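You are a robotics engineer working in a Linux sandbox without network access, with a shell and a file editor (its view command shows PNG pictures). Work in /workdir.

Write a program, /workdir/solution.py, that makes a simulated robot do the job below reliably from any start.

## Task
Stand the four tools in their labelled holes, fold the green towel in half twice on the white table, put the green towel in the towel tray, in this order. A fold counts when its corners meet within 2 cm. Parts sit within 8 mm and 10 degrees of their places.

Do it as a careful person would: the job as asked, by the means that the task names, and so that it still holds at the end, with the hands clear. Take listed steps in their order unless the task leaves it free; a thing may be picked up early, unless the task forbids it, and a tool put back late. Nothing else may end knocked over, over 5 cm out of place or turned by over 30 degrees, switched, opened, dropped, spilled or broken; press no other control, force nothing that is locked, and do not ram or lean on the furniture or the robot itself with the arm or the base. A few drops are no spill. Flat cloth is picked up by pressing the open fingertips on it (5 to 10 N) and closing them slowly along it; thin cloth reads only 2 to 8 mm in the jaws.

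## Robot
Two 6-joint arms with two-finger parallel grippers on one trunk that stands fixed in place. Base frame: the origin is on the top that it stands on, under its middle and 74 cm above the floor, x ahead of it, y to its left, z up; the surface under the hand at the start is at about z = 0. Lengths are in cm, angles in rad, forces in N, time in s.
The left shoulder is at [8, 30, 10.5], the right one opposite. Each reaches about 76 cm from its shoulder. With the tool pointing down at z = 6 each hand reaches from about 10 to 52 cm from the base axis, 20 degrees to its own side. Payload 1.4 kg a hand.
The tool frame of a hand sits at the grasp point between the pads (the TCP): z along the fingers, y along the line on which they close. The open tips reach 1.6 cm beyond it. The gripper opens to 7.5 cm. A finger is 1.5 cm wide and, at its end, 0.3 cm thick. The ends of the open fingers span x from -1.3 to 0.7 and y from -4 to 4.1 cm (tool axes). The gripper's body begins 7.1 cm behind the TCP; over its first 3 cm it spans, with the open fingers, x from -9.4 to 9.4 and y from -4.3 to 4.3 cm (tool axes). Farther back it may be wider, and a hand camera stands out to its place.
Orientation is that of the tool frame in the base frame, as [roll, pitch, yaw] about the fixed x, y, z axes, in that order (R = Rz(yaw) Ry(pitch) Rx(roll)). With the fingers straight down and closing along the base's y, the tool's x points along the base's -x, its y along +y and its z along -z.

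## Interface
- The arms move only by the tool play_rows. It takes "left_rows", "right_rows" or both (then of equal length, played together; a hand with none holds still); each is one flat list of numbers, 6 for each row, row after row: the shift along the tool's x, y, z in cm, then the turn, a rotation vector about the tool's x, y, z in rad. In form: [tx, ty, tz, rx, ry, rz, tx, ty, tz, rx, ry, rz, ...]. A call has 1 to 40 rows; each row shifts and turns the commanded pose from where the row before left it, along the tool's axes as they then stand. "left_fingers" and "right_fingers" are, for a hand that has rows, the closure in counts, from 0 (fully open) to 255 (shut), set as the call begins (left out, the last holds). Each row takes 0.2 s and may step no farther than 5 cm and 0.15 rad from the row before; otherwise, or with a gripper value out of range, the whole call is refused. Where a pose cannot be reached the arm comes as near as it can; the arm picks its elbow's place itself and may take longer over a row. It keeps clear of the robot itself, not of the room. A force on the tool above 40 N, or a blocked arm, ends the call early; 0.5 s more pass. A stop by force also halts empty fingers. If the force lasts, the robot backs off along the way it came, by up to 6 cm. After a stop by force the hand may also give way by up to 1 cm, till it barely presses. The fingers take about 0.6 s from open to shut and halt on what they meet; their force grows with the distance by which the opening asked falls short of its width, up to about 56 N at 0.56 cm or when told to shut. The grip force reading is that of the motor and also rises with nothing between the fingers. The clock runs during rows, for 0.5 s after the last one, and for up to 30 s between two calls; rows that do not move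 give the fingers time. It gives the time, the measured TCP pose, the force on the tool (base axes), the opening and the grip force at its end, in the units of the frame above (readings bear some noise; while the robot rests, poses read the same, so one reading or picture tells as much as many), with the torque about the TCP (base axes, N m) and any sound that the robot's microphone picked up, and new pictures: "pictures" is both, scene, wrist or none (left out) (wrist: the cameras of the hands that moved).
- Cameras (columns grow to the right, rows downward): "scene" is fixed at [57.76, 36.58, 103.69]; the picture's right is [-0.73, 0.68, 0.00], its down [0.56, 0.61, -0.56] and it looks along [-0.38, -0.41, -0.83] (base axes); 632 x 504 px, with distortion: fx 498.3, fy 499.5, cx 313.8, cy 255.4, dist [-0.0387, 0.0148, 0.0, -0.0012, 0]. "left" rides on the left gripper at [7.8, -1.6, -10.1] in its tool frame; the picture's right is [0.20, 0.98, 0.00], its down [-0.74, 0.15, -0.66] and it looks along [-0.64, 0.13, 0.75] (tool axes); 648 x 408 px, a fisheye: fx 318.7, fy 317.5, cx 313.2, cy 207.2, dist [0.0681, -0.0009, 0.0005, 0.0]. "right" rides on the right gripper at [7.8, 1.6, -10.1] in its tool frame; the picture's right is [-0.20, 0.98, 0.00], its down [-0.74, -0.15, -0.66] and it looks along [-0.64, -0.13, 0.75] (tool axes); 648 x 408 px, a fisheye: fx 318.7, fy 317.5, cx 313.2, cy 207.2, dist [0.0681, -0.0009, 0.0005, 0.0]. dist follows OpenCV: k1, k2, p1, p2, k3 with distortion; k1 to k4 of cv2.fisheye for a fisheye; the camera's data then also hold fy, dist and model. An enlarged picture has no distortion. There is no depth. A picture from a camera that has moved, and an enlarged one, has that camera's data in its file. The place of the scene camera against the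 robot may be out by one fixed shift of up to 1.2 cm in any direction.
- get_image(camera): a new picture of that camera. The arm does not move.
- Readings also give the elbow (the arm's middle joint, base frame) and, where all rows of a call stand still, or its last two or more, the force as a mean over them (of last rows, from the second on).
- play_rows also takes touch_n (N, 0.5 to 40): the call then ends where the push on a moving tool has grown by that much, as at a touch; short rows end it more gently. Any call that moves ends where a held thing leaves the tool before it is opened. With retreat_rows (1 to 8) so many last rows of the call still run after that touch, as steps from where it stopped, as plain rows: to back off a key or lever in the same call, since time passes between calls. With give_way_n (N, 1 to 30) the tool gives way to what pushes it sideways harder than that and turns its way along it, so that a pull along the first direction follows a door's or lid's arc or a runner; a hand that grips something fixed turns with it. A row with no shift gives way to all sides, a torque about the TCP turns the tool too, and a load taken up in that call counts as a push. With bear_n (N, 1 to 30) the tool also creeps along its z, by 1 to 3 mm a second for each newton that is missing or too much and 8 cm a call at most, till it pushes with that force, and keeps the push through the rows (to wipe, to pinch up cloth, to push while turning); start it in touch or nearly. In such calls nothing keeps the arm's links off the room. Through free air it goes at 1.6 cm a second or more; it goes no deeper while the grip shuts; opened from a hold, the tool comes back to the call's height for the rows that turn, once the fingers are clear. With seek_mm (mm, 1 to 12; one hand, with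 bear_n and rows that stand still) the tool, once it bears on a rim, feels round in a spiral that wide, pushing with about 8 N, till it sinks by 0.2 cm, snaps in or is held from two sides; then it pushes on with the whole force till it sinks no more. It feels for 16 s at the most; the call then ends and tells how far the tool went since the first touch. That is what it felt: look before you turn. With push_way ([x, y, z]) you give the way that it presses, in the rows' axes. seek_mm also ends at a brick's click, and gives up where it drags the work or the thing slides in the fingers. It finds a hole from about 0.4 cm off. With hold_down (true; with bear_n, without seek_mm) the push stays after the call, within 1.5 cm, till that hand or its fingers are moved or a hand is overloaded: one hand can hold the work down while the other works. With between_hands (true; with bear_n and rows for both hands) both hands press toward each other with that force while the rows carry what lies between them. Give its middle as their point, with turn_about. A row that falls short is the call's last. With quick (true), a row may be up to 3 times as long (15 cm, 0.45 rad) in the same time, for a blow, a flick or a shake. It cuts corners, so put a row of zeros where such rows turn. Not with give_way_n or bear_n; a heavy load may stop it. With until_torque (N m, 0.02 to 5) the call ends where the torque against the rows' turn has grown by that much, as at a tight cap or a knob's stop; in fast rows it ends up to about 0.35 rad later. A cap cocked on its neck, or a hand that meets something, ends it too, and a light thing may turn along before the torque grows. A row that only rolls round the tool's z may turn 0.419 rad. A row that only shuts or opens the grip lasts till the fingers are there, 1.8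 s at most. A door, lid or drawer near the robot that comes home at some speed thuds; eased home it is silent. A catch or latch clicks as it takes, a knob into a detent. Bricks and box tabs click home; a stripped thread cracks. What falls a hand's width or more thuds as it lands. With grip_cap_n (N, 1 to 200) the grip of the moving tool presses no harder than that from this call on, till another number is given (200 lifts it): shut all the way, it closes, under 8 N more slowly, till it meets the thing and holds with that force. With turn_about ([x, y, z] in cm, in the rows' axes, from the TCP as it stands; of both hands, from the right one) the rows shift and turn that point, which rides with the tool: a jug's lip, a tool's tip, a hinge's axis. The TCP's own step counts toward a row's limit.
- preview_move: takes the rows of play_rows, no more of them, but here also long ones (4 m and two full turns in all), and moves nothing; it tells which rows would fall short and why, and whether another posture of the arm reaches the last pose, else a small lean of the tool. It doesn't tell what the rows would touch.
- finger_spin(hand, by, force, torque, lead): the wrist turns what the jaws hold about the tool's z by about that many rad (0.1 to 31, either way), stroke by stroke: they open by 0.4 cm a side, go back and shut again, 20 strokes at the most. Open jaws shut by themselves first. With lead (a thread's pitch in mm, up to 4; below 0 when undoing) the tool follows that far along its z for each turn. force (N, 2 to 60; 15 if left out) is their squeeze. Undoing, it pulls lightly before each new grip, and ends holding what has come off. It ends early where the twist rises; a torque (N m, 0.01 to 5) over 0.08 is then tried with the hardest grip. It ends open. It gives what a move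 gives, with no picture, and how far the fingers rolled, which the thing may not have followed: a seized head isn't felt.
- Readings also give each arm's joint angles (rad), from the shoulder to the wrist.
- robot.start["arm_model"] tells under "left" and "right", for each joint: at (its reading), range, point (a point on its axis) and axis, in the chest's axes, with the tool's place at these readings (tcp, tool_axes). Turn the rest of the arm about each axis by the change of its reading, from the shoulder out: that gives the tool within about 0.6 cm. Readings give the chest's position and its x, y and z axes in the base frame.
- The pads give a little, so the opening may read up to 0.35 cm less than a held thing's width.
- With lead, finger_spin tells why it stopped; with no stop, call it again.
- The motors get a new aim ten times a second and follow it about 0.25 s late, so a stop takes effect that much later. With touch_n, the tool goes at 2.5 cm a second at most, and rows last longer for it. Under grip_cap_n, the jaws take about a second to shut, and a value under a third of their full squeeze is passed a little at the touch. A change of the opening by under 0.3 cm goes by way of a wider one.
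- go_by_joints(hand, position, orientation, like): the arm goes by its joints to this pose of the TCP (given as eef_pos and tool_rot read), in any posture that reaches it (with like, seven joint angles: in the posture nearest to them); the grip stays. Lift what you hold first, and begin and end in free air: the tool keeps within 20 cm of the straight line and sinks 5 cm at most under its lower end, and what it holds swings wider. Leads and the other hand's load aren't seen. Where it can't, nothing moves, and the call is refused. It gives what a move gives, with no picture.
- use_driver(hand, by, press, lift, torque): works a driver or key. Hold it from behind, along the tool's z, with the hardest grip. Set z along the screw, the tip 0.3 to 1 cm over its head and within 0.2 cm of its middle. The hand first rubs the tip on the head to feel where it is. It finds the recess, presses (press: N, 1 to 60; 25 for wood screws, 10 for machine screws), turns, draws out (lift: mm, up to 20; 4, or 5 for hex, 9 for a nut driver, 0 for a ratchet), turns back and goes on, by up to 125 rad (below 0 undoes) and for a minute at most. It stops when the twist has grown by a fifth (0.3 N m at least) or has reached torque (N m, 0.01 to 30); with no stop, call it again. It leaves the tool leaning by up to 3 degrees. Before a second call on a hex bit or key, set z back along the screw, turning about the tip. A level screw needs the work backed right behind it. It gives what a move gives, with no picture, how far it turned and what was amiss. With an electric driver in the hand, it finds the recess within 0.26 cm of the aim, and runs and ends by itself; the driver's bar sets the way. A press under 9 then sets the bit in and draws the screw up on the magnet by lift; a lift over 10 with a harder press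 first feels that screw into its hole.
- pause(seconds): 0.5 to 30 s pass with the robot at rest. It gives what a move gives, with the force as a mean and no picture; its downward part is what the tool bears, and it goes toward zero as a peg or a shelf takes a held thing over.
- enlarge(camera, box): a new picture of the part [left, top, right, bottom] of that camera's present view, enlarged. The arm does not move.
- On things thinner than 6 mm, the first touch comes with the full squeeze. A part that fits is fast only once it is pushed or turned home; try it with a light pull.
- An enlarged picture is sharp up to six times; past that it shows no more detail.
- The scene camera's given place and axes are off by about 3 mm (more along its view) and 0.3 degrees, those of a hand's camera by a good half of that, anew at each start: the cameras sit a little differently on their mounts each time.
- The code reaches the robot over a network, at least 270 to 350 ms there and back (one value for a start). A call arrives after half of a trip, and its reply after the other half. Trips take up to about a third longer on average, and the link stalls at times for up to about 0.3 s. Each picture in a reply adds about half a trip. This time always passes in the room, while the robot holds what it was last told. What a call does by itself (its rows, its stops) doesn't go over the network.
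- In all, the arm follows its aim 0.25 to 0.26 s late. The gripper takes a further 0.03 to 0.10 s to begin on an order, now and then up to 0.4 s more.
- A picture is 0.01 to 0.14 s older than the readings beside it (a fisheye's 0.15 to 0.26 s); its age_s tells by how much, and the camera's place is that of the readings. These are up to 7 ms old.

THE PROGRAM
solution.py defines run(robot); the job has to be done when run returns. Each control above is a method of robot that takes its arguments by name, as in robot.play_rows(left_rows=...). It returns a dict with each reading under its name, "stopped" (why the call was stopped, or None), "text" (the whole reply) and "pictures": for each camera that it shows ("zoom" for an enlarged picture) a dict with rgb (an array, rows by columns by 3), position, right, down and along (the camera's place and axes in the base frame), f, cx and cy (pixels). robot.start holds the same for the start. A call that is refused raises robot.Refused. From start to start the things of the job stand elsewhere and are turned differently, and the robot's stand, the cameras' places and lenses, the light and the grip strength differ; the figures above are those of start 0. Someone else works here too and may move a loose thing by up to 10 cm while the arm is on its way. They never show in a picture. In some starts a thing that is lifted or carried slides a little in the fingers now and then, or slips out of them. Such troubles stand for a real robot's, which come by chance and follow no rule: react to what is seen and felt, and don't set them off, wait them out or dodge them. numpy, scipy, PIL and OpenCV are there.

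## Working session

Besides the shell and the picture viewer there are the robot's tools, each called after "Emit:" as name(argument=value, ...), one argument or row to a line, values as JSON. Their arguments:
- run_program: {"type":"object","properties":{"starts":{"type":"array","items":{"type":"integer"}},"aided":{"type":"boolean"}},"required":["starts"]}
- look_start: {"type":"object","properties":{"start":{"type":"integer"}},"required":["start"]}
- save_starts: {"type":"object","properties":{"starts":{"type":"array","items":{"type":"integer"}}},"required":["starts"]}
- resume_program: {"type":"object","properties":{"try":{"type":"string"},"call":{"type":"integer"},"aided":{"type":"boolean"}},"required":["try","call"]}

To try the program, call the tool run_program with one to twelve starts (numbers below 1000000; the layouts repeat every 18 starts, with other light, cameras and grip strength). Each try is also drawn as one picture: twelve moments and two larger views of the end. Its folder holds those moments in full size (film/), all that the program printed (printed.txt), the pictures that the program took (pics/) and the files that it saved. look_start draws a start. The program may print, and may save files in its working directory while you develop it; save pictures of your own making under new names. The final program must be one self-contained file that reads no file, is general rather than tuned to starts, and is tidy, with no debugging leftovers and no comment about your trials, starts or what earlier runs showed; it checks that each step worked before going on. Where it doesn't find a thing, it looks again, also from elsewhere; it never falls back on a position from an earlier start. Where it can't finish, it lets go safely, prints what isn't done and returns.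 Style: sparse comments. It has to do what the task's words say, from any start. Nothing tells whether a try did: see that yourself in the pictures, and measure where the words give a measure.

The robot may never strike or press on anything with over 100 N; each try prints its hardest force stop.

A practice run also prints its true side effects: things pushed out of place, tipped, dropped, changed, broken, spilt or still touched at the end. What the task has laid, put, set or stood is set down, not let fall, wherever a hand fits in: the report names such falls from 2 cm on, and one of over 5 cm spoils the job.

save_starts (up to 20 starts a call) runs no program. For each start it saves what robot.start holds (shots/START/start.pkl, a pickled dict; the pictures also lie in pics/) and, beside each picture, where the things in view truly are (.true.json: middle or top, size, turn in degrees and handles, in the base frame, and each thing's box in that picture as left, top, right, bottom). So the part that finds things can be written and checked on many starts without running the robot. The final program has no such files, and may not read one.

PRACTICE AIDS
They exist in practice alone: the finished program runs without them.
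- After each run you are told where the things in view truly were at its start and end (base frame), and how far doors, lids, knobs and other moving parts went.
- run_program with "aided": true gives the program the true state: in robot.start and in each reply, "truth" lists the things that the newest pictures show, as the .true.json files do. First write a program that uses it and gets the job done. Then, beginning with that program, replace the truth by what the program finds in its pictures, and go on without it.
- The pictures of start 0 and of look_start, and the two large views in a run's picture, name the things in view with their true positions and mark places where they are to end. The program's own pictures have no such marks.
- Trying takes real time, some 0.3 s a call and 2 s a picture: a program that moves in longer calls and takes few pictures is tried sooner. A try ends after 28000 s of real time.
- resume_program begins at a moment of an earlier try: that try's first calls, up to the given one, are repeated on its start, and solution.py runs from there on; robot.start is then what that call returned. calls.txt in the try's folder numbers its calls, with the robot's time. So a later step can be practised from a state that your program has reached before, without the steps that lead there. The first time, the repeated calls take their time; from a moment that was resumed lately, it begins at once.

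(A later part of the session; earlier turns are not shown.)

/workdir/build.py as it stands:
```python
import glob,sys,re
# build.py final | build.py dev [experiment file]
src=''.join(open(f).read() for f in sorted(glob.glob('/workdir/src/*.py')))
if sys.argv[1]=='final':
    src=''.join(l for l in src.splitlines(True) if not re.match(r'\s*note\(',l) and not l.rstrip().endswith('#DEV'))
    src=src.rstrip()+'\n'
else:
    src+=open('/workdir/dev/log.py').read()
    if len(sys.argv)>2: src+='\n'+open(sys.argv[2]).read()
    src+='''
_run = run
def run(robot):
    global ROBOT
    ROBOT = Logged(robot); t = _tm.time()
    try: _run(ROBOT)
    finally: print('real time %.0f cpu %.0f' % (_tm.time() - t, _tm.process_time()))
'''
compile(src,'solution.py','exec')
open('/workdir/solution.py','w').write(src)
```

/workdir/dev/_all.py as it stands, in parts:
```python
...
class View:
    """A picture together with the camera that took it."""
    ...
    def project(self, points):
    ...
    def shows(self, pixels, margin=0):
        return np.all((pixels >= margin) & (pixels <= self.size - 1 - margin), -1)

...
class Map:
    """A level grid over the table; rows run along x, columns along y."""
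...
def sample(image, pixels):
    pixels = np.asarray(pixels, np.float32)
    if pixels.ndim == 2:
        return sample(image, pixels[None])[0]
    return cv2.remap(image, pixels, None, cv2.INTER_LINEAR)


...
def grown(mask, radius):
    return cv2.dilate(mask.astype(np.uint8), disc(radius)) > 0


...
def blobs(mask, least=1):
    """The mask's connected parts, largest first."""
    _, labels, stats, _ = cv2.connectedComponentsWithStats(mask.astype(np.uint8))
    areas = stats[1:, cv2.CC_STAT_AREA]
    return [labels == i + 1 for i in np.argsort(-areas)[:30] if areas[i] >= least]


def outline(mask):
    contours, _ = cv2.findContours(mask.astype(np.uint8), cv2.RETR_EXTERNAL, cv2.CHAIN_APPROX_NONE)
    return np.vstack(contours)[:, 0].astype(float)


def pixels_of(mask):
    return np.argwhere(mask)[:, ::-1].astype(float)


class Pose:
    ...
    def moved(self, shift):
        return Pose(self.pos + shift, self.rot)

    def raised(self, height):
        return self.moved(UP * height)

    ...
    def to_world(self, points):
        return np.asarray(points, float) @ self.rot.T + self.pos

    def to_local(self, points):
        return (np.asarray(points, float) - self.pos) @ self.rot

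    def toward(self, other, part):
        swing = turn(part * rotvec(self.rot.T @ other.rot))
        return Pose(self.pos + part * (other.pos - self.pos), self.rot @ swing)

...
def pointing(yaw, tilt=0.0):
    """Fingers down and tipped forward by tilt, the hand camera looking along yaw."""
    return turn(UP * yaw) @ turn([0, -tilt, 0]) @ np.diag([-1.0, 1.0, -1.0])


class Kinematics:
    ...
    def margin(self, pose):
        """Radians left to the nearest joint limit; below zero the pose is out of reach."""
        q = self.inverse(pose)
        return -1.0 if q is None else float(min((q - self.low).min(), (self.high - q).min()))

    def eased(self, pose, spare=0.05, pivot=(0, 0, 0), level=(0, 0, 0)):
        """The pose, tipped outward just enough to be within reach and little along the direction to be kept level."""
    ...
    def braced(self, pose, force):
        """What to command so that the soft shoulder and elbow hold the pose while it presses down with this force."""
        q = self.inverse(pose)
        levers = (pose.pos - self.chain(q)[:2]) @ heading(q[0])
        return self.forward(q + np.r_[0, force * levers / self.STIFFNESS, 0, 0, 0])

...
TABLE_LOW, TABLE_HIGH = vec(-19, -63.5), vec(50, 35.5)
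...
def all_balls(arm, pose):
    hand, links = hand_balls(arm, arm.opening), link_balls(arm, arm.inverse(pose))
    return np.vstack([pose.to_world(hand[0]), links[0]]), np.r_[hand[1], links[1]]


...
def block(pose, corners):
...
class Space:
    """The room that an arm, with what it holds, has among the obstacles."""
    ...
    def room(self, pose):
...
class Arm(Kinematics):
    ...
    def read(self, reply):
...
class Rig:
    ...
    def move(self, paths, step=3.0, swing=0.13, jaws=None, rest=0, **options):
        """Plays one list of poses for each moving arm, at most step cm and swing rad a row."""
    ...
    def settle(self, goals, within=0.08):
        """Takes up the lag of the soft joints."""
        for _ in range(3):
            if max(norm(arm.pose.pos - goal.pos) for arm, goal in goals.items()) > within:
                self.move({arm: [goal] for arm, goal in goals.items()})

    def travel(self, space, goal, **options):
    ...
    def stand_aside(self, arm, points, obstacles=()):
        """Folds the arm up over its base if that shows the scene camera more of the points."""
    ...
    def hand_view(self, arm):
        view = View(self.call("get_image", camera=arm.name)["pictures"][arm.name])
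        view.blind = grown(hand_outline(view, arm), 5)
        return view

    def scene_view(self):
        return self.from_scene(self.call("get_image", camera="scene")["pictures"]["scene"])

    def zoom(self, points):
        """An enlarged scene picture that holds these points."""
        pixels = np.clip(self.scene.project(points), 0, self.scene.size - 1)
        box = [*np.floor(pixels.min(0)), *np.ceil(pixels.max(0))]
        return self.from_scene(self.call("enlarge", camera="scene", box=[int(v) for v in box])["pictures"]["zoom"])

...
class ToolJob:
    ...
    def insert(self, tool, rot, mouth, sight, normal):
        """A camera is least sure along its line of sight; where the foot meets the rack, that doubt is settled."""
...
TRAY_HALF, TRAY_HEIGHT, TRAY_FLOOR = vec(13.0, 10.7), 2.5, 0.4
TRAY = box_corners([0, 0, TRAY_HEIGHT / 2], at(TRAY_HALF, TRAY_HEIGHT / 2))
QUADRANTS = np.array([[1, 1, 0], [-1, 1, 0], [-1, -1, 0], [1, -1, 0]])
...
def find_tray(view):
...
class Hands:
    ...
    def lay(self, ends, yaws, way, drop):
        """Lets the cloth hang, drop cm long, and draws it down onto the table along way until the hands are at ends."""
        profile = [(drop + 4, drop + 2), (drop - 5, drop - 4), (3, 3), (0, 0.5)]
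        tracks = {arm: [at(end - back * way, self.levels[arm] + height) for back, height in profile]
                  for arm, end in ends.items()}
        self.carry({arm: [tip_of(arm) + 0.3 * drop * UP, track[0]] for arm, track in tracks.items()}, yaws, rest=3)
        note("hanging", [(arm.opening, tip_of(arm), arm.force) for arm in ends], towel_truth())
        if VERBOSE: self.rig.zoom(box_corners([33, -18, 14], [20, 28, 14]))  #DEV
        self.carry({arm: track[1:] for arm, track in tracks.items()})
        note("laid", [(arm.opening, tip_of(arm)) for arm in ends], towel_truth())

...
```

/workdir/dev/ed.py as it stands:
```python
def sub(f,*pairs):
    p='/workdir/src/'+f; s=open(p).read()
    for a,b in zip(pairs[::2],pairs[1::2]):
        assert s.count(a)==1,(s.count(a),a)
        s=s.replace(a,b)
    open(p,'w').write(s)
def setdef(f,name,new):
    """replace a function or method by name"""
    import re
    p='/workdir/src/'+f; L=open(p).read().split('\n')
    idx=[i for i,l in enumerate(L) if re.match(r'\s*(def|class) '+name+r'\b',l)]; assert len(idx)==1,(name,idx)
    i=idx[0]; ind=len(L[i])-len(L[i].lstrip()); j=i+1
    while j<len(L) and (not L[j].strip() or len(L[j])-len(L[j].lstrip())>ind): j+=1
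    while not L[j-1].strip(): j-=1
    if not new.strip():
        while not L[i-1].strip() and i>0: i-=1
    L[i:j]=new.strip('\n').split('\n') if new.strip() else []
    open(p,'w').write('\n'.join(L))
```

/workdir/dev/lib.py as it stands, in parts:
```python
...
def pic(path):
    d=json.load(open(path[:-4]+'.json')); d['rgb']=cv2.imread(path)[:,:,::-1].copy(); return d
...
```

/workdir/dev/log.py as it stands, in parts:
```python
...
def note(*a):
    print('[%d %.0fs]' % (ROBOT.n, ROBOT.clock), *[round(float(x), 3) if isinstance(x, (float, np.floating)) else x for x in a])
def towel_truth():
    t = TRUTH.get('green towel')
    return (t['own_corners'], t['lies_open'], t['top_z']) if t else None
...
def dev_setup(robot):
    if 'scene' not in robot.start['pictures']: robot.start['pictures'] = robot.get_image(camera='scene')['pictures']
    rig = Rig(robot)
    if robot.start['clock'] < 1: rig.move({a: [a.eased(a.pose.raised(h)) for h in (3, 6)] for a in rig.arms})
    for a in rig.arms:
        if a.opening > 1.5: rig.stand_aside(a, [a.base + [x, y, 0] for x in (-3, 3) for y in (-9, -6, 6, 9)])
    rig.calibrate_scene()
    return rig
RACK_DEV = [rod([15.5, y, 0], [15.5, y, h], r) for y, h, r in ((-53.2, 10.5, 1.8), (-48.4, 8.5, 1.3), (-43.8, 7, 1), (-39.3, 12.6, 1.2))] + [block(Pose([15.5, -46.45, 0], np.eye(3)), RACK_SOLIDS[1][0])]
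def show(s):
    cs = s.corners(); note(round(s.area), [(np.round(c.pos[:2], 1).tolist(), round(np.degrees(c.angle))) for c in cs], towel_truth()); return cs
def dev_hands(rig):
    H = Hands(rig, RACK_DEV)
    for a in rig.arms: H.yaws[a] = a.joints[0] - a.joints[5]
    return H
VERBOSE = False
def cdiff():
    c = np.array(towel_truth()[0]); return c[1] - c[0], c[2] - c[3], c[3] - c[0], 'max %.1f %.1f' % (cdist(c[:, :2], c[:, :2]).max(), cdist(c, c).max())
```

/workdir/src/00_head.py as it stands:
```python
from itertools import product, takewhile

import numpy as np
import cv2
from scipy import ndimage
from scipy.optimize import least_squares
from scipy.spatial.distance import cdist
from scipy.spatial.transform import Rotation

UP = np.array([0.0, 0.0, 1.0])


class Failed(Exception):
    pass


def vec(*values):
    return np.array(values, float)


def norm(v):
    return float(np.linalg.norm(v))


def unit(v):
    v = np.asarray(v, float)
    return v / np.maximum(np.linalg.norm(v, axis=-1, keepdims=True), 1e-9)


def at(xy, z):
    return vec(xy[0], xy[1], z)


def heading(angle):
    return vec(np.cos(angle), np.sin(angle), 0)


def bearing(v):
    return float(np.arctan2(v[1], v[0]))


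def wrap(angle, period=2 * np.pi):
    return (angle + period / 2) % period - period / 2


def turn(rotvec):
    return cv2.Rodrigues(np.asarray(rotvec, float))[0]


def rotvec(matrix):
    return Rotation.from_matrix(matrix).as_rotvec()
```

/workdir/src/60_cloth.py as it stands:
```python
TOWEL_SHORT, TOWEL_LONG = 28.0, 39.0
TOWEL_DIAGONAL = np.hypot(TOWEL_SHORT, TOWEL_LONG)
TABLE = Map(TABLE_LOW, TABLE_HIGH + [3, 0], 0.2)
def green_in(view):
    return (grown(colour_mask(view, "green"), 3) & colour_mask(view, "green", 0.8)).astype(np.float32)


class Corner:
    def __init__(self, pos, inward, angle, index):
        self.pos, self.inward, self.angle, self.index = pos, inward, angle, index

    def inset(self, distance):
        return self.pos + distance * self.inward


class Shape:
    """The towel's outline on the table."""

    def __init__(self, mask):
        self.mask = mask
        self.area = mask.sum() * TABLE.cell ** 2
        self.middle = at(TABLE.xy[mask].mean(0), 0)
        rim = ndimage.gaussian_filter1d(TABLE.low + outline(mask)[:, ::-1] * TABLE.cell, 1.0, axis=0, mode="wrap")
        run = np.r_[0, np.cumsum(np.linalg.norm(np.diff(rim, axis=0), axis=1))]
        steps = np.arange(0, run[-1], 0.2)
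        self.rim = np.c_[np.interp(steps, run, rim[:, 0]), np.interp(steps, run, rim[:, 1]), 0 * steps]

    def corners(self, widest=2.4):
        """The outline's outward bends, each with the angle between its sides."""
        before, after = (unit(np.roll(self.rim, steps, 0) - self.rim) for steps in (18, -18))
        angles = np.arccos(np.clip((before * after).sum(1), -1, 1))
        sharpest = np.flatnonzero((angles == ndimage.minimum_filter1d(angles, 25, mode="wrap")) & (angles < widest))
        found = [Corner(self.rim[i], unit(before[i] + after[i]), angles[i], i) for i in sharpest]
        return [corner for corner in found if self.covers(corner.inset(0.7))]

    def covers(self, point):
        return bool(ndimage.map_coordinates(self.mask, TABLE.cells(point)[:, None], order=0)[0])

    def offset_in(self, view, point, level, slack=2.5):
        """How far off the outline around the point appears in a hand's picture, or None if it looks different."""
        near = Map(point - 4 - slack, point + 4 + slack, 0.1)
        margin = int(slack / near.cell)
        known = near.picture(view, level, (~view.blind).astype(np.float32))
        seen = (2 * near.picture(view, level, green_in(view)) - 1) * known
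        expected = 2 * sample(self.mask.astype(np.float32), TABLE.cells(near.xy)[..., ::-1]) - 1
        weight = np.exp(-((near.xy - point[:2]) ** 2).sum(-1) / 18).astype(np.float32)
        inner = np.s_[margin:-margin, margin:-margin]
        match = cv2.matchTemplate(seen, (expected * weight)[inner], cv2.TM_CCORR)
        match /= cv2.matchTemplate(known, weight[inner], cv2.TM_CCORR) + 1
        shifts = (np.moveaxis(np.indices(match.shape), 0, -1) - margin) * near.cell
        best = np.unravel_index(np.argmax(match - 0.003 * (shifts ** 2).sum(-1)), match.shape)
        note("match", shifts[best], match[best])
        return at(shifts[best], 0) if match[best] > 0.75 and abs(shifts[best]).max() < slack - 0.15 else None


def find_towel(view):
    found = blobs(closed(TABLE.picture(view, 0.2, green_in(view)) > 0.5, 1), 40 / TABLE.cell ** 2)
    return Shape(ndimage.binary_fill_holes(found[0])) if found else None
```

```bash
cd /workdir && cp src/70_hands.py dev/70_hands_old.txt && python3 - <<'E'
import sys; sys.path.insert(0,'dev')
from ed import *
sub('60_cloth.py','TOWEL_SHORT, TOWEL_LONG = 28.0, 39.0\nTOWEL_DIAGONAL = np.hypot(TOWEL_SHORT, TOWEL_LONG)','TOWEL_SHORT, TOWEL_LONG = 28.0, 38.5\nTOWEL_DIAGONAL, TOWEL_AREA = np.hypot(TOWEL_SHORT, TOWEL_LONG), TOWEL_SHORT * TOWEL_LONG',
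'''    def __init__(self, pos, inward, angle, index):
        self.pos, self.inward, self.angle, self.index = pos, inward, angle, index
''','''    def __init__(self, pos, inward, angle):
        self.pos, self.inward, self.angle = pos, inward, angle
        self.square = abs(angle - np.pi / 2) < 0.35
''','angles[i], i) for','angles[i]) for',
'''class Shape:''','''class Edge:
    """The straight line between two corners of the outline, from the left one to the right one."""

    def __init__(self, shape, ends):
        self.right, self.left = sorted(ends, key=lambda corner: corner.pos[1])
        self.middle, self.length = (self.left.pos + self.right.pos) / 2, norm(self.right.pos - self.left.pos)
        self.along = unit(self.right.pos - self.left.pos)
        self.inward = np.cross(UP, self.along) * np.sign(np.cross(UP, self.along) @ (shape.middle - self.middle))
        self.line = np.linspace(self.left.pos, self.right.pos, 40)
        self.free = shape.depth(self.line) < 1.6


class Shape:''',
'''    def __init__(self, mask):
        self.mask = mask
''','''    def __init__(self, view, mask):
        self.view, self.mask = view, mask
        inside, outside = (np.maximum(ndimage.distance_transform_edt(part) - 0.5, 0) for part in (mask, ~mask))
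        self.depths = ndimage.gaussian_filter((inside - outside) * TABLE.cell, 0.8)
''',
'if self.covers(corner.inset(0.7))]','if self.depth(corner.inset(0.7)) > 0]',
'Shape(ndimage.binary','Shape(view, ndimage.binary')
setdef('60_cloth.py','covers','''
    def depth(self, points):
        """How far inside the outline the points are."""
        cells = TABLE.cells(points)
        return ndimage.map_coordinates(self.depths, cells.reshape(-1, 2).T, order=1, mode="nearest").reshape(cells.shape[:-1])

    def edges(self, length, slack):
        found = [Edge(self, ends) for ends in combinations(self.corners(), 2)]
        return [edge for edge in found if abs(edge.length - length) < slack and self.depth(edge.line).min() > -2.5]

    def widths(self, edge, margin=2.0):
        """How far the cloth extends from the edge, near each of its ends."""
        starts = np.array([edge.left.pos + margin * edge.along, edge.right.pos - margin * edge.along])
        return (self.depth(starts[:, None] + np.arange(-3, 45, 0.05)[:, None] * edge.inward) > 0).sum(1) * 0.05

    def seam(self, edge):
        """How plainly a dark line follows the edge where it crosses the cloth."""
        band = np.linspace(edge.left.pos, edge.right.pos, 300)[:, None] + np.linspace(-2, 2, 61)[:, None] * edge.inward
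        shade = np.log(sample(self.view.rgb[..., 1].astype(np.float32), self.view.project(band)) + 8)
        groove = ndimage.gaussian_filter(shade, (4, 4)) - ndimage.gaussian_filter(shade, (4, 1))
        inside = self.depth(band) > 1.0
        return float((groove * inside).max(1)[inside[:, 30]].mean()) if inside[:, 30].any() else 0.0

    def hand_error(self, view, tip):
        """Shift and turn about the fingertip that make a hand's picture agree with the whole outline."""
        pixels = outline(blobs(green_in(view) > 0.5)[0])[::3]
        pixels = pixels[view.shows(pixels, 3) & (sample(grown(view.blind, 3).astype(np.float32), pixels) == 0)]
        rays = view.rays(pixels)
        rays = rays[rays[:, 2] < -0.3]

        def gaps(x, scale):
            rot = turn(0.05 * x[3:])
            eye, turned = tip + rot @ (view.pos - tip) + 0.7 * x[:3], rays @ rot.T
            hits = eye + turned * (0.2 - eye[2]) / np.minimum(turned[:, 2:], -0.1)
            return np.tanh(self.depth(hits) * rays[:, 2] / scale)

        x = np.zeros(6)
        for scale in (2.0, 0.8, 0.3):
            x = least_squares(lambda x: np.r_[x, 2 * gaps(x, scale)], x).x
        return 0.7 * x[:3], 0.05 * x[3:], np.mean(abs(gaps(x, 0.3)) < 0.7)
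''')
sub('60_cloth.py','match[best] > 0.75','match[best] > 0.68')
sub('00_head.py','import product, takewhile','import combinations, product, takewhile')
E
cat > src/70_hands.py <<'E'
TIP = vec(0.2, 0, 1.6)
PINCH_PRESS_N, EMPTY = 8, 0.1


def tip_of(arm):
    return arm.pose.to_world(TIP)


def hand_at(point, yaw, tilt=0.0):
    rot = pointing(yaw, tilt)
    return Pose(point - rot @ TIP, rot)


def drawn_back(pose, height):
    """The hand moved along its fingers until its tips are at this height."""
    return pose.moved(pose.rot[:, 2] * (height - pose.to_world(TIP)[2]) / pose.rot[2, 2])


def reaching(arm, point, yaw):
    """The hand with its fingertips at the point, tipped outward as far as it has to be; None if out of reach."""
    outward = bearing(point - arm.base)
    pose = hand_at(point, outward + np.clip(wrap(yaw - outward), -1.9, 1.9))
    return arm.eased(pose, 0.06, TIP, heading(yaw)) or arm.eased(pose, 0.06, TIP)


class Pinch:
    """A place to pinch the cloth. The ridge that it raises runs along the hand's yaw."""

    def __init__(self, point, yaw, jaws):
        self.point, self.yaw, self.jaws = point, wrap(yaw), jaws


class Hands:
    """Pinches, moves and releases cloth."""

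    def __init__(self, rig):
        self.rig, self.obstacles, self.holding = rig, [], set()
        self.levels, self.yaws = dict.fromkeys(rig.arms, 0.0), dict.fromkeys(rig.arms, 0.0)

    def other(self, arm):
        return self.rig.left if arm is self.rig.right else self.rig.right

    def around(self, arm):
        centres, radii = all_balls(self.other(arm), self.other(arm).pose)
        return self.obstacles + [lambda points: (cdist(points, centres) - radii).min(1) - 1.0]

    def stance(self, arm, pinch, spare=0.14):
        """The most upright hand that has both fingertips on the table at the pinch; None if there is none."""
        space = Space(arm, self.obstacles, pinch.jaws)
        for tilt in sorted(np.linspace(-0.45, 0.45, 31), key=abs):
            pose = hand_at(pinch.point, pinch.yaw, tilt)
            if min(arm.margin(pose), arm.margin(pose.raised(1.5)), space.room(pose.raised(0.6))) > spare:
                return pose
        return None

    def either_way(self, arm, pinch):
        options = (pinch, Pinch(pinch.point, pinch.yaw + np.pi, pinch.jaws))
        return next((option for option in options if self.stance(arm, option)), None)

    def pinch(self, shape, pinches, exact=False):
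        for arm, pinch in pinches.items():
            self.yaws[arm] = pinch.yaw
            space = Space(arm, self.around(arm), max(pinch.jaws, arm.opening))
            self.rig.travel(space, reaching(arm, pinch.point + 5 * UP, pinch.yaw), jaws=pinch.jaws, rest=1)
        self.gather({arm: self.aim(arm, shape, pinch, exact) for arm, pinch in pinches.items()})

    def aim(self, arm, shape, pinch, exact):
        """The hand's pose just above the pinch, corrected by what its own camera sees."""
        view = self.rig.hand_view(arm)
        offset, skew = shape.offset_in(view, pinch.point, self.levels[arm] + 0.1), 0.0
        if offset is None:
            raise Failed("the towel is no longer as it was")
        if exact:
            shift, swing, agreement = shape.hand_error(view, at(tip_of(arm), tip_of(arm)[2]))
            note("error", arm.name, shift, np.degrees(swing), agreement)
            offset, skew = -shift, swing[2]
        pose = self.stance(arm, Pinch(at(pinch.point + offset, 0), pinch.yaw - skew, pinch.jaws), 0.06)
        if pose is None:
            raise Failed(f"the {arm.name} hand cannot reach the towel")
        return drawn_back(pose.raised(self.levels[arm]), self.levels[arm] + 1.2)

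    def gather(self, aims):
        rig = self.rig
        rig.move({arm: [aim] for arm, aim in aims.items()}, step=1.2)
        rig.settle(aims, 0.15)
        dev_pics(rig, aims, "low")  #DEV
        braces = {arm: arm.braced(aim, PINCH_PRESS_N) for arm, aim in aims.items()}
        rig.move({arm: [aim] * 4 + [aim.toward(drawn_back(braces[arm], aim.to_world(TIP)[2]), part)
                                    for part in np.linspace(0, 1, 8)] for arm, aim in aims.items()},
                 rest=2, bear_n=PINCH_PRESS_N)
        self.level_fingers(aims)
        for arm in aims:
            self.levels[arm] = np.clip(tip_of(arm)[2] - 0.1, -1.2, 1.2)
        dev_pics(rig, aims, "pressed")  #DEV
        self.stay(aims, rest=3, bear_n=PINCH_PRESS_N, jaws=0, grip_cap_n=7)
        dev_pics(rig, aims, "shut")  #DEV
        note("shut", [(arm.name, arm.opening, tip_of(arm) - at(aims[arm].to_world(TIP), 0)) for arm in aims])
        self.stay(aims, jaws=0, grip_cap_n=200)
        self.holding |= set(aims)
        rig.move({arm: [Pose(arm.pose.pos + aim.pos - braces[arm].pos + UP, aim.rot @ braces[arm].rot.T @ arm.pose.rot)]
                  for arm, aim in aims.items()}, step=1.2)
        self.check_hold()

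    def level_fingers(self, arms):
        """Leans each pressing hand until its torque shows that both fingertips bear."""
        leans = dict.fromkeys(arms, 0.0)
        for _ in range(7):
            goals = {}
            for arm in arms:
                ridge = heading(self.yaws[arm])
                torque = arm.torque - np.cross(tip_of(arm) - arm.pose.pos, arm.force) / 100
                share = 200 * (torque @ ridge) / (arm.opening * max(arm.force[2], 4))
                note("  share", arm.name, share, np.degrees(arm.pose.rot[2, 1]), arm.force[2]) if VERBOSE else 0
                if abs(share) > 0.5 and not 0 < abs(leans[arm]) < 0.012:
                    leans[arm] = np.sign(share) * (abs(leans[arm]) / (2 if share * leans[arm] < 0 else 1) or 0.035)
                    goals[arm] = arm.pose.turned(turn(leans[arm] * ridge), tip_of(arm))
            if not goals:
                return
            self.rig.move({arm: [goals.get(arm, arm.pose)] for arm in arms}, rest=2, bear_n=PINCH_PRESS_N)

    def check_hold(self):
        for arm in self.holding:
            if arm.opening < EMPTY:
                raise Failed(f"the {arm.name} hand does not hold the towel")

    def stay(self, arms, **options):
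        return self.rig.move({arm: [arm.pose] for arm in arms}, **options)

    def carry(self, tracks, yaws=None, step=2.0, **options):
        """Moves the fingertips through the points in step with each other, turning the hands to the yaws on the way."""
        tracks = {arm: np.array([tip_of(arm), *points]) for arm, points in tracks.items()}
        run = np.r_[0, np.cumsum(np.max([np.linalg.norm(np.diff(t, axis=0), axis=1) for t in tracks.values()], 0))]
        marks = np.linspace(0, run[-1], int(run[-1] / step) + 2)[1:]
        paths = {}
        for arm, track in tracks.items():
            points = np.transpose([np.interp(marks, run, axis) for axis in track.T])
            turns = np.interp(marks, run[[0, -1]], [self.yaws[arm], (yaws or self.yaws)[arm]])
            paths[arm], self.yaws[arm] = [reaching(arm, *way) for way in zip(points, turns)], turns[-1]
            if not all(paths[arm]):
                raise Failed(f"the {arm.name} hand cannot reach far enough")
        reply = self.rig.move(paths, step=1.5 * step, **options)
        if reply["stopped"]:
            raise Failed(reply["stopped"].split(";")[0])
        self.check_hold()

    def lay(self, ends, yaws, way, drop, drag=4.0, low=0.3):
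        """Lets the cloth hang, drop cm long, and draws it down onto the table along way until the hands are at ends."""
        profile = [(drop + drag, drop + 2), (drop - 5, drop - 4), (3, 3.5), (0, low + 1.7), (0, low)]
        tracks = {arm: [end - back * way + (self.levels[arm] + height) * UP for back, height in profile]
                  for arm, end in ends.items()}
        self.carry({arm: [tip_of(arm) + 0.3 * drop * UP, track[0]] for arm, track in tracks.items()}, yaws, rest=3)
        note("hanging", [tip_of(arm) for arm in ends], towel_truth())
        self.carry({arm: track[1:3] for arm, track in tracks.items()})
        self.carry({arm: track[3:] for arm, track in tracks.items()}, step=0.6)

    def release(self, jaws=4.5):
        arms, self.holding = [arm for arm in self.rig.arms if arm in self.holding], set()
        if arms:
            self.stay(arms, jaws=jaws, rest=2)
            self.carry({arm: [tip_of(arm) + 6 * UP] for arm in arms})

    def let_go(self):
        """Lowers whatever is still held onto the table, opens and lifts the hands."""
        held = [arm for arm in self.rig.arms if arm in self.holding and arm.opening >= EMPTY and tip_of(arm)[2] > 3]
        self.holding = set()
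        with suppress(Failed):
            spots = {arm: at(np.clip(tip_of(arm), [28, -36, 0], [38, -6, 0]), 2) for arm in held}
            if held:
                self.carry({arm: [at(spot, tip_of(arm)[2]), spot] for arm, spot in spots.items()})
        with suppress(Failed):
            self.holding = {arm for arm in self.rig.arms if arm.opening < 1.5 or tip_of(arm)[2] < 3}
            self.release()


E
cat > src/80_towel.py <<'E'
WORK_AREA = Map([18, -50], [50, 6], 5.0).points()
TRAIL_START, TRAIL_WAY = vec(27, -2, 0), heading(-1.28)
AHEAD = heading(0)


def hanging_length(view, tip):
    """How far below the fingertip the hanging towel ends."""
    found = blobs(green_in(view) > 0.5, 200)
    if not found:
        raise Failed("the lifted towel is not to be seen")
    rays = view.rays(pixels_of(found[0]))
    ranges = rays[:, :2] @ (tip - view.pos)[:2] / (rays[:, :2] ** 2).sum(1)
    return tip[2] - view.pos[2] - (ranges * rays[:, 2]).min()


class TowelJob:
    """Each step looks whether the towel lies as the step before should have left it, and declines if it does not."""

    def __init__(self, rig, obstacles):
        self.rig, self.left, self.right = rig, rig.left, rig.right
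        self.hands, self.fixtures = Hands(rig), obstacles
        self.steps = [self.lay_by_diagonal, self.open_flap, self.spread, self.fold_once, self.fold_twice, self.put_away,
                      self.lies_in_tray]
        self.stage, self.tries = 2, [0] * len(self.steps)
        self.tray, self.trailing = None, -AHEAD

    def run(self):
        for _ in range(28):
            try:
                self.advance(self.survey())
            except Failed as problem:
                print("Trying again:", problem)
                self.hands.let_go()
            if self.stage == len(self.steps):
                return

    def advance(self, shape):
        show(shape)  #DEV
        while True:
            self.tries[self.stage] += 1
            dev_stage(self)  #DEV
            if (self.stage == 0 or self.tries[self.stage] <= 4) and self.steps[self.stage](shape):
                break
            self.stage -= 1
        self.stage += 1

    def survey(self):
        """Finds the towel and the tray, with the free arms out of the way."""
        rig, hands, spots = self.rig, self.hands, WORK_AREA
        for attempt in range(3):
            hands.obstacles = self.fixtures + ([] if self.tray is None else [block(self.tray, TRAY)])
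            for arm in rig.arms:
                if arm not in hands.holding:
                    rig.stand_aside(arm, spots, hands.around(arm))
            view = rig.scene_view()
            self.tray, shape = find_tray(view) or self.tray, find_towel(view)
            if shape is None:
                spots = Map(TABLE_LOW + [35 * attempt, 0], TABLE_HIGH - [35 * (attempt == 0), 0], 7.0).points()
                continue
            spots = shape.rim[::12]
            if attempt or hands.holding or not sample(view.blind.astype(np.float32), view.project(spots)).any():
                hands.obstacles = self.fixtures + ([] if self.tray is None else [block(self.tray, TRAY)])
                return find_towel(rig.zoom(np.vstack([spots + 4 * quadrant for quadrant in QUADRANTS]))) or shape
        raise Failed("the towel is not to be seen")

    def trailing_edge(self, shape, length, slack):
        """The straight edge that was drawn along last, which is the one that lies smooth."""
        edges = [edge for edge in shape.edges(length, slack) if edge.free.all()]
        return max(edges, key=lambda edge: edge.middle @ self.trailing, default=None)

    def trail(self, arm):
        """Lets the towel hang from one hand and draws its end onto the table. That end is a corner."""
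        hands = self.hands
        hands.carry({arm: [tip_of(arm) + 8 * UP, TRAIL_START + (TOWEL_DIAGONAL + 3) * UP]}, {arm: 0.8}, rest=3)
        length = np.clip(hanging_length(self.rig.scene_view(), tip_of(arm)), 20, TOWEL_DIAGONAL - 1.5)
        note("hangs", length, towel_truth())
        arc = ((0, 1.08), (0.15, 0.98), (0.45, 0.8), (0.85, 0.6), (0.87, 0.5))
        hands.carry({arm: [TRAIL_START + length * (out * TRAIL_WAY + up * UP) for out, up in arc]}, {arm: -0.1})
        shape = self.survey()
        show(shape)  #DEV
        if not shape.corners():
            raise Failed("no corner shows")
        return shape, min(shape.corners(), key=lambda corner: corner.pos @ TRAIL_WAY + 3 * abs(corner.angle - 1.5))

    def at_corner(self, arm, corner):
        return self.hands.either_way(arm, Pinch(corner.inset(2.2), bearing(corner.inward), 4.5))

    def lay_by_diagonal(self, shape):
        hands, left, right = self.hands, self.left, self.right
        self.tries[1:] = [0] * (len(self.steps) - 1)
        corners = sorted(shape.corners(3.0), key=lambda corner: corner.angle)
        options = [(arm, corner) for arm in (right, left) for corner in corners if self.at_corner(arm, corner)]
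        if not options:
            raise Failed("the towel is out of reach")
        arm, corner = options[(self.tries[0] - 1) % min(len(options), 3)]
        if arm is left:
            hands.pinch(shape, {left: self.at_corner(left, corner)})
            hands.carry({left: [tip_of(left) + 40 * UP, vec(28, -12, 40), vec(28, -12, 6)]})
            hands.release()
            return True
        for _ in range(5):
            if not self.at_corner(right, corner):
                break
            hands.pinch(shape, {right: self.at_corner(right, corner)})
            shape, corner = self.trail(right)
            length = 1.14 * norm(corner.pos - tip_of(right))
            note("trail", length, corner.pos)
            if length > TOWEL_DIAGONAL - 4.5 and self.at_corner(left, corner):
                hands.pinch(shape, {left: self.at_corner(left, corner)})
                along = heading(-1.29)
                ends = {left: vec(14, 1, 0), right: vec(14, 1, 0) + (TOWEL_DIAGONAL - 4.4) * along}
                hands.lay(ends, dict.fromkeys(ends, bearing(along)), heading(np.pi + 0.2), 21)
                hands.release()
                return True
            hands.carry({right: [at(corner.pos + 0.92 * length * TRAIL_WAY, 1.5)]})
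            hands.release()
        raise Failed("the towel does not come apart")

    def lay_by_edge(self, shape, edge, left_end, way):
        """Takes the towel by both ends of a long edge and lays it out; False if they are out of reach."""
        hands, left, right = self.hands, self.left, self.right
        pinches = {arm: hands.either_way(arm, Pinch(corner.inset(2.9), bearing(side * edge.along), 3.5 if corner.square else 4.5))
                   for arm, corner, side in ((left, edge.left, 1), (right, edge.right, -1))}
        if not all(pinches.values()):
            return False
        hands.pinch(shape, pinches)
        along = heading(wrap(bearing(way), np.pi) - np.pi / 2)
        span = norm(pinches[left].point - pinches[right].point) + 1.0
        yaws = {arm: pinch.yaw + wrap(bearing(along) - bearing(edge.along)) for arm, pinch in pinches.items()}
        hands.lay({left: left_end, right: left_end + span * along}, yaws, way, TOWEL_SHORT - 3)
        hands.release()
        self.trailing = -way
        return True

    def open_flap(self, shape):
        """Folded on its diagonal, the towel shows two flaps. The upper one has the long edge that can be seen."""
        flaps = [edge for edge in shape.edges(TOWEL_LONG, 4.5)
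                 if edge.left.square and edge.free[:8].all() or edge.right.square and edge.free[-8:].all()]
        note("flaps", [(e.left.pos[:2], e.right.pos[:2], round(shape.seam(e), 4), round(unit(shape.view.pos - e.middle) @ e.inward, 2)) for e in flaps])
        flaps.sort(key=lambda edge: -edge.free.all().astype(float) - shape.seam(edge) - 0.01 * unit(shape.view.pos - edge.middle) @ edge.inward)
        return shape.area > 0.52 * TOWEL_AREA and any(self.lay_by_edge(shape, edge, vec(43, 0.5, 0), heading(0.08))
                                                      for edge in flaps)

    def spread(self, shape):
        edge = self.trailing_edge(shape, TOWEL_LONG, 3.0)
        edges = sorted([edge for edge in shape.edges(TOWEL_LONG, 3.0) if edge.free.all()], key=lambda edge: edge.middle[0])
        return shape.area > 0.66 * TOWEL_AREA and any(self.lay_by_edge(shape, edge, vec(21.5, 1, 0), heading(np.pi + 0.04))
                                                      for edge in edges)

    def fold_once(self, shape):
        """Lifted by its middle line, the towel hangs in half."""
        hands, left, right = self.hands, self.left, self.right
        edge = self.trailing_edge(shape, TOWEL_LONG, 1.5)
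        note("flat?", edge and (edge.length, edge.left.angle, edge.right.angle, shape.widths(edge)))
        if not (edge and edge.left.square and edge.right.square and min(shape.widths(edge)) > TOWEL_SHORT - 3.5):
            return False
        pinches = {arm: Pinch(shape.along_rim(corner.pos, edge.inward, TOWEL_SHORT / 2) + 1.5 * side * edge.along,
                              bearing(side * edge.along), 3.0)
                   for arm, corner, side in ((left, edge.left, 1), (right, edge.right, -1))}
        if not all(hands.stance(arm, pinch) for arm, pinch in pinches.items()):
            return False
        dev_hover(hands, pinches, edge.inward, 12.5)  #DEV
        hands.pinch(shape, pinches, exact=True)
        along, span = heading(-1.54), norm(pinches[left].point - pinches[right].point) + 1.0
        ends = {left: vec(23, 1, 0), right: vec(23, 1, 0) + span * along}
        hands.lay(ends, {left: bearing(along), right: bearing(-along)}, np.cross(along, UP), TOWEL_SHORT / 2 - 1.5, low=0.8)
        hands.release(2.0)
        self.trailing = AHEAD
        return True

    def fold_twice(self, shape):
        hands, right = self.hands, self.right
        edge = self.trailing_edge(shape, TOWEL_LONG + 0.4, 1.6)
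        note("strip?", edge and (edge.length, edge.left.angle, edge.right.angle, shape.widths(edge)), cdiff())
        if not (edge and max(abs(shape.widths(edge) - TOWEL_SHORT / 2)) < 2.5):
            return False
        pinch = hands.either_way(right, Pinch(edge.middle + shape.widths(edge).mean() / 2 * edge.inward, bearing(-edge.inward), 3.5))
        if not pinch:
            return False
        dev_hover(hands, {right: pinch}, edge.along, 17.5)  #DEV
        hands.pinch(shape, {right: pinch}, exact=True)
        hands.carry({right: [tip_of(right) + (TOWEL_LONG / 2 + 1) * UP]})
        hands.lay({right: vec(22, -10, 0)}, {right: np.pi / 2}, -AHEAD, TOWEL_LONG / 2 - 1.7, low=1.0)
        hands.release(2.0)
        self.trailing = AHEAD
        return True

    def put_away(self, shape):
        hands, left = self.hands, self.left
        edge = self.trailing_edge(shape, TOWEL_SHORT / 2, 2.5)
        note("pack?", edge and (edge.length, edge.left.angle, edge.right.angle, shape.widths(edge)), cdiff())
        if not (edge and max(abs(shape.widths(edge) - TOWEL_LONG / 2)) < 3):
            return False
        length = shape.widths(edge, edge.length / 2).mean()
        pinch = hands.either_way(left, Pinch(edge.middle + (length - 1.5) * edge.inward, bearing(edge.along), 4.5))
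        if not pinch:
            return False
        hands.pinch(shape, {left: pinch})
        drop = TOWEL_LONG / 2 - 1.7
        hands.carry({left: [tip_of(left) + [4, 0, 8], at(shape.middle, drop + TRAY_HEIGHT + 4)]})
        self.tray = find_tray(self.rig.scene_view()) or self.tray
        way = -self.tray.rot[:, 0]
        end = self.tray.pos + (TOWEL_LONG / 4 - 0.5) * way + TRAY_FLOOR * UP
        yaw = pinch.yaw + wrap(bearing(way) - bearing(edge.inward))
        hands.carry({left: [at(end - (drop + 2) * way, tip_of(left)[2])]}, {left: yaw})
        hands.lay({left: end}, None, way, drop, drag=2.0, low=1.0)
        hands.release(3.0)
        self.trailing = -way
        return True

    def lies_in_tray(self, shape):
        note("tray?", abs(self.tray.to_local(shape.rim)).max(0), cdiff())
        return True


E
python3 - <<'E'
import sys; sys.path.insert(0,'/workdir/dev')
from ed import *
sub('00_head.py','from itertools','from contextlib import suppress\nfrom itertools')
sub('60_cloth.py','''    def seam(self''','''    def along_rim(self, start, way, distance):
        """The point of the outline that is this far from the start, in about that direction."""
        reach = self.rim - start
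        nearest = np.argmin(abs(np.linalg.norm(reach, axis=1) - distance) - 0.1 * reach @ way)
        return start + distance * unit(reach[nearest])

    def seam(self''')
sub('70_hands.py','self.carry({arm: [tip_of(arm) + 0.3 * drop * UP, track[0]] for arm, track in tracks.items()}, yaws, rest=3)',
'''self.carry({arm: [at(tip_of(arm), max(tip_of(arm)[2], 0.35 * drop)), track[0]] for arm, track in tracks.items()},
                   yaws, rest=3)''')
E
cat >> dev/log.py <<'E'
COLLECT = False; EXACT = [False]; STOP_AT = None; MAX_HUNTS = 99
class Stop(BaseException): pass
def dev_pics(rig, arms, what):
    if COLLECT and EXACT[0]:
        for a in arms: rig.hand_view(a)
        note('pics', what, [tip_of(a) for a in arms], towel_truth())
        if what == 'shut': EXACT[0] = False
def dev_hover(H, pinches, way, d):
    EXACT[0] = True
    if not COLLECT: return
    for a, p in pinches.items():
        for s in (-1, 1):
            try:
                H.rig.travel(Space(a, H.around(a), 4.5), reaching(a, p.point + s * d * way + 3.5 * UP, p.yaw), jaws=p.jaws, rest=1); H.rig.hand_view(a); note('pics hover', a.name, s)
            except Failed as e: print('hover', e)
def dev_stage(job):
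    note('==', job.steps[job.stage].__name__, job.tries)
    if job.stage == STOP_AT or job.tries[0] > MAX_HUNTS: raise Stop()
def tail(extra=''):
    print(' ' * 1700); print(extra, towel_truth(), cdiff()[-1] if towel_truth() else '')
E
python3 - <<'E'
s=open('/workdir/dev/log.py').read()
s=s.replace("def cdiff():\n","def cdiff():\n    if not towel_truth(): return ['']\n").replace("H = Hands(rig, RACK_DEV)","H = Hands(rig); H.obstacles = RACK_DEV")
open('/workdir/dev/log.py','w').write(s)
E
cat > dev/e17.py <<'E'
COLLECT = True; MAX_HUNTS = 1
def run(robot):
    rig = dev_setup(robot)
    job = TowelJob(rig, RACK_DEV)
    try: job.run()
    except Stop: pass
E
python3 build.py dev dev/e17.py
```

```text
(no output)
```

```bash
cd /workdir && cat > dev/a30.py <<'E'
import sys; sys.path.insert(0,'dev')
from lib import *
import time
for f in ['028_start4/pics/248_zoom','028_start4/pics/271_zoom','028_start4/pics/293_zoom','031_start4/pics/357_zoom']+[p[5:-4] for p in sorted(glob.glob('runs/029_start4/pics/*zoom.png'))]:
    t=time.time(); s=find_towel(View(pic('runs/'+f+'.png')))
    print(f, round(s.area), time.time()-t)
    for e in s.edges(TOWEL_LONG,4.5)+s.edges(14,2.5): print('   ',e.left.pos,e.right.pos,round(e.length,1),e.left.square,e.right.square,''.join(str(int(x)) for x in e.free),round(s.seam(e),4),s.widths(e))
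E
python3 dev/a30.py
```

```text
028_start4/pics/248_zoom 693 0.11065053939819336
    [41.77 -7.67  0.  ] [ 25.77 -41.86   0.  ] 37.8 True False 1111111111110000000000000000000000001111 0.1766 [28.25  2.95]
    [15.81  2.25  0.  ] [ 42.65 -20.3    0.  ] 35.1 True True 1110000000000000000000000000000111111111 0.0159 [ 6.3 25.3]
028_start4/pics/271_zoom 939 0.07164144515991211
    [17.8  -4.94  0.  ] [ 30.6  -41.88   0.  ] 39.1 True True 1111111111111111111111111111111111111111 0.005 [25.7  19.15]
    [45.3   1.24  0.  ] [ 46.49 -36.35   0.  ] 37.6 True False 1111111111111111111111111111111111111111 0.0178 [15.5  20.15]
    [17.8  -4.94  0.  ] [ 46.49 -36.35   0.  ] 42.5 True False 1111000000000000000000000000000000000011 0.0091 [5.3  6.75]
028_start4/pics/293_zoom 1025 0.07264161109924316
    [19.25  2.38  0.  ] [ 21.69 -36.63   0.  ] 39.1 True True 1111111111111111111111111111111111111111 0.0 [27.05 26.  ]
    [46.02  2.39  0.  ] [ 47.3  -35.46   0.  ] 37.9 True True 1111111111111111111111111111111111111111 0.0 [27.25 26.05]
031_start4/pics/357_zoom 1079 0.0698850154876709
    [18.4   3.57  0.  ] [ 18.59 -35.2    0.  ] 38.8 True True 1111111111111111111111111111111111111111 0.0 [26.65 28.2 ]
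    [44.26  4.26  0.  ] [ 46.4  -33.74   0.  ] 38.1 True True 1111111111111111111111111111111111111111 0.0 [26.85 28.25]
029_start4/pics/294_zoom 1026 0.07550930976867676
    [19.25  2.38  0.  ] [ 21.69 -36.63   0.  ] 39.1 True True 1111111111111111111111111111111111111111 0.0 [27.05 25.95]
    [46.01  2.41  0.  ] [ 47.31 -35.45   0.  ] 37.9 True True 1111111111111111111111111111111111111111 0.0 [27.2  26.05]
029_start4/pics/298_zoom 1026 0.06932377815246582
    [19.35  2.46  0.  ] [ 21.46 -36.58   0.  ] 39.1 True True 1111111111111111111111111111111111111111 0.0 [27.05 26.15]
    [46.01  2.41  0.  ] [ 47.45 -35.51   0.  ] 37.9 True True 1111111111111111111111111111111111111111 0.0 [27.25 26.15]
029_start4/pics/313_zoom 586 0.07052302360534668
    [36.8   3.23  0.  ] [ 36.41 -35.62   0.  ] 38.9 False False 1111111111111111111111111111111111111111 0.0 [14.05 13.55]
    [ 36.41 -35.62   0.  ] [ 23.55 -38.1    0.  ] 13.1 False False 1111111111111111111111111111111111111111 0.0 [44.65 14.1 ]
    [22.89  7.24  0.  ] [36.8   3.23  0.  ] 14.5 False False 1111111111111111111111111111111111111111 0.0 [ 5.9 40.6]
029_start4/pics/319_zoom 570 0.06982111930847168
    [32.79  2.29  0.  ] [ 19.86 -35.86   0.  ] 40.3 False True 1111000000000000000000000000000000011111 0.0097 [4.05 8.25]
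    [20.74  3.15  0.  ] [ 19.86 -35.86   0.  ] 39.0 True True 1111111111111111111111111111111111111111 0.0 [12.8 15.3]
    [32.79  2.29  0.  ] [ 34.33 -36.27   0.  ] 38.6 False True 1111111111111111111000000011111111111111 0.049 [12.85 15.55]
    [20.74  3.15  0.  ] [ 34.33 -36.27   0.  ] 41.7 True True 1111000000000000000000000000000000000111 0.0052 [4.2  7.45]
    [ 19.86 -35.86   0.  ] [ 34.33 -36.27   0.  ] 14.5 True True 1111111111111111111111111111111111111111 0.0 [39.85 32.55]
    [20.74  3.15  0.  ] [32.79  2.29  0.  ] 12.1 True False 1111111111111111111111111111111111111111 0.0091 [39.9  39.95]
029_start4/pics/330_zoom 273 0.07277393341064453
    [ 27.89 -12.71   0.  ] [ 31.75 -26.29   0.  ] 14.1 False True 1111111100000000000000000000011111111111 0.0095 [24.45  7.8 ]
029_start4/pics/335_zoom 287 0.06667137145996094
    [ 25.1  -17.18   0.  ] [ 36.69 -17.99   0.  ] 11.6 True True 1111111111111111111111111111111111111111 0.0 [18.45 19.15]
    [35.21  1.43  0.  ] [21.96 -0.19  0.  ] 13.4 False False 1111111111111111111111111111111111111111 0.0 [20.15 17.95]
```

Emit:
resume_program(
  try="006_start4",
  call=76,
  aided=true,
)

```text
start 4: the program ran to its end; ended at 745 s after 256 calls; force stops 0; side effects: none; picture: runs/032_start4/film.png
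truly, at the start (base frame, cm): plate cleaner bottle middle [26.1, -28.1, 5.8], turned 116.0 degrees; bed glue tube middle [33.8, -38.1, 4.6], turned 105.0 degrees; nozzle needle tube middle [26.3, -47.2, 3.7], turned 93.0 degrees; nozzle brush middle [32.8, -53.0, 1.0], turned -110.0 degrees; green towel middle [26.6, -9.2, 1.6], its own corners [[21.3, -13.7, 0.1], [30.3, -19.5, 1.0], [28.5, 3.7, 0.1], [23.9, 1.1, 0.1]], 24% lying open; white table top [15.5, -14.0, 0.0], turned -90.0 degrees; tray top [30.0, 16.4, 0.4], turned 87.0 degrees; red motor plug middle [35.3, 43.8, 0.6], turned -180.0 degrees; towel tray middle [30.0, 16.4, 1.3], turned 87.0 degrees; blue motor plug middle [40.0, 48.8, 0.6], turned -180.0 degrees; green motor plug middle [25.9, 44.8, 0.6], turned -180.0 degrees; yellow motor plug middle [30.6, 49.8, 0.6], turned -180.0 degrees
truly, at the end (base frame, cm): plate cleaner bottle middle [15.6, -53.2, 6.2], turned 45.0 degrees; bed glue tube middle [15.5, -48.3, 5.0], turned 55.0 degrees; nozzle needle tube middle [15.6, -43.8, 4.1], turned 63.0 degrees; nozzle brush middle [15.4, -39.3, 6.9], turned -17.0 degrees; green towel middle [32.6, -13.2, 1.2], its own corners [[41.1, -11.9, 1.3], [43.4, -21.2, 0.1], [32.4, -16.8, 0.1], [37.4, -8.0, 0.1]], 24% lying open; white table top [15.5, -14.0, 0.0], turned -90.0 degrees; tray top [30.0, 16.4, 0.4], turned 87.0 degrees; towel tray middle [30.0, 16.4, 1.3], turned 87.0 degrees; green motor plug middle [25.9, 44.8, 0.6], turned -180.0 degrees; red motor plug middle [35.3, 43.8, 0.6], turned -180.0 degrees; yellow motor plug middle [30.6, 49.8, 0.6], turned -180.0 degrees
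ft', 0.88, array([-0.13,  0.18,  0.18])), ('right', 0.96, array([ 0.23, -0.24,  0.03]))]
[222 665s] hanging [array([39.47,  1.14, 14.36]), array([ 40.52, -35.29,  14.43])] ([[42.1, -37.1, 1.4], [37.6, -35.9, 1.5], [38.9, 3.3, 2.5], [40.2, 2.2, 1.7]], 0.11, 15.5)
[229 687s] tray [29.9 16.   0. ] 177.617 0.735
[230 687s] 616 [([22.4, -37.0], 110), ([36.8, -36.6], 98), ([33.6, 3.0], 109), ([20.0, 2.2], 89)] ([[36.9, -36.9, 0.1], [36.2, -36.0, 0.1], [33.7, 3.2, 0.1], [34.5, 2.0, 0.7]], 0.5, 1.9)
[230 687s] == fold_twice [1, 4, 1, 1, 1, 0, 0]
[230 687s] strip? (39.21969511960768, np.float64(1.5609842117817307), np.float64(1.9156821812326372), array([14.3 , 15.55])) (array([-0.7,  0.9,  0. ]), array([-0.8,  1.2, -0.6]), array([-2.4, 38.9,  0.6]), 'max 40.2 40.2')
[232 695s] pics hover right -1
[234 701s] pics hover right 1
[236 704s] match [0. 0.] 1.0
[236 704s] error right [-0.79  0.39 -0.53] [-2.61 -6.75 -4.17] 0.814
[239 708s] pics low [array([ 29.32, -17.27,   1.14])] ([[36.9, -36.9, 0.1], [36.2, -36.0, 0.1], [33.7, 3.2, 0.1], [34.5, 2.0, 0.7]], 0.5, 1.9)
[243 715s] pics pressed [array([ 29.45, -17.33,   0.13])] ([[36.9, -36.9, 0.1], [36.2, -36.0, 0.1], [33.7, 3.2, 0.1], [34.5, 2.0, 0.7]], 0.5, 1.9)
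[245 719s] pics shut [array([ 29.29, -17.31,   0.14])] ([[37.0, -35.5, 0.1], [36.3, -35.2, 0.1], [33.4, 2.3, 0.1], [34.6, 0.5, 0.5]], 0.45, 3.3)
[245 719s] shut [('right', 0.26, array([-0.15,  0.  ,  0.14]))]
[249 730s] hanging [array([43.51, -9.95, 20.14])] ([[43.5, -11.7, 0.4], [43.1, -22.2, 0.1], [33.4, -16.2, 0.6], [41.7, -8.3, 0.5]], 0.14, 20.5)
[255 742s] tray [29.9 16.   0. ] 177.617 0.733
[256 742s] 286 [([19.3, -12.7], 88), ([37.2, -23.1], 131), ([43.3, -21.0], 90), ([35.8, -3.3], 98), ([22.8, -5.8], 104)] ([[41.1, -11.9, 1.3], [43.4, -21.2, 0.1], [32.4, -16.8, 0.1], [37.4, -8.0, 0.1]], 0.24, 4.7)
[256 742s] == put_away [1, 4, 1, 1, 1, 1, 0]
[256 742s] pack? (13.236029122535326, np.float64(1.7168319831877106), np.float64(1.8121405051057173), array([19.25, 12.  ])) (array([ 2.3, -9.3, -1.2]), array([-5. , -8.8,  0. ]), array([-3.7,  3.9, -1.2]), 'max 14.5 14.5')
[256 742s] == fold_twice [1, 4, 1, 1, 2, 1, 0]
[256 742s] strip? None (array([ 2.3, -9.3, -1.2]), array([-5. , -8.8,  0. ]), array([-3.7,  3.9, -1.2]), 'max 14.5 14.5')
[256 742s] == fold_once [1, 4, 1, 2, 2, 1, 0]
[256 742s] flat? None
[256 742s] == spread [1, 4, 2, 2, 2, 1, 0]
[256 742s] == open_flap [1, 5, 2, 2, 2, 1, 0]
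[256 742s] == lay_by_diagonal [2, 5, 2, 2, 2, 1, 0]
real time 1291 cpu 35
```

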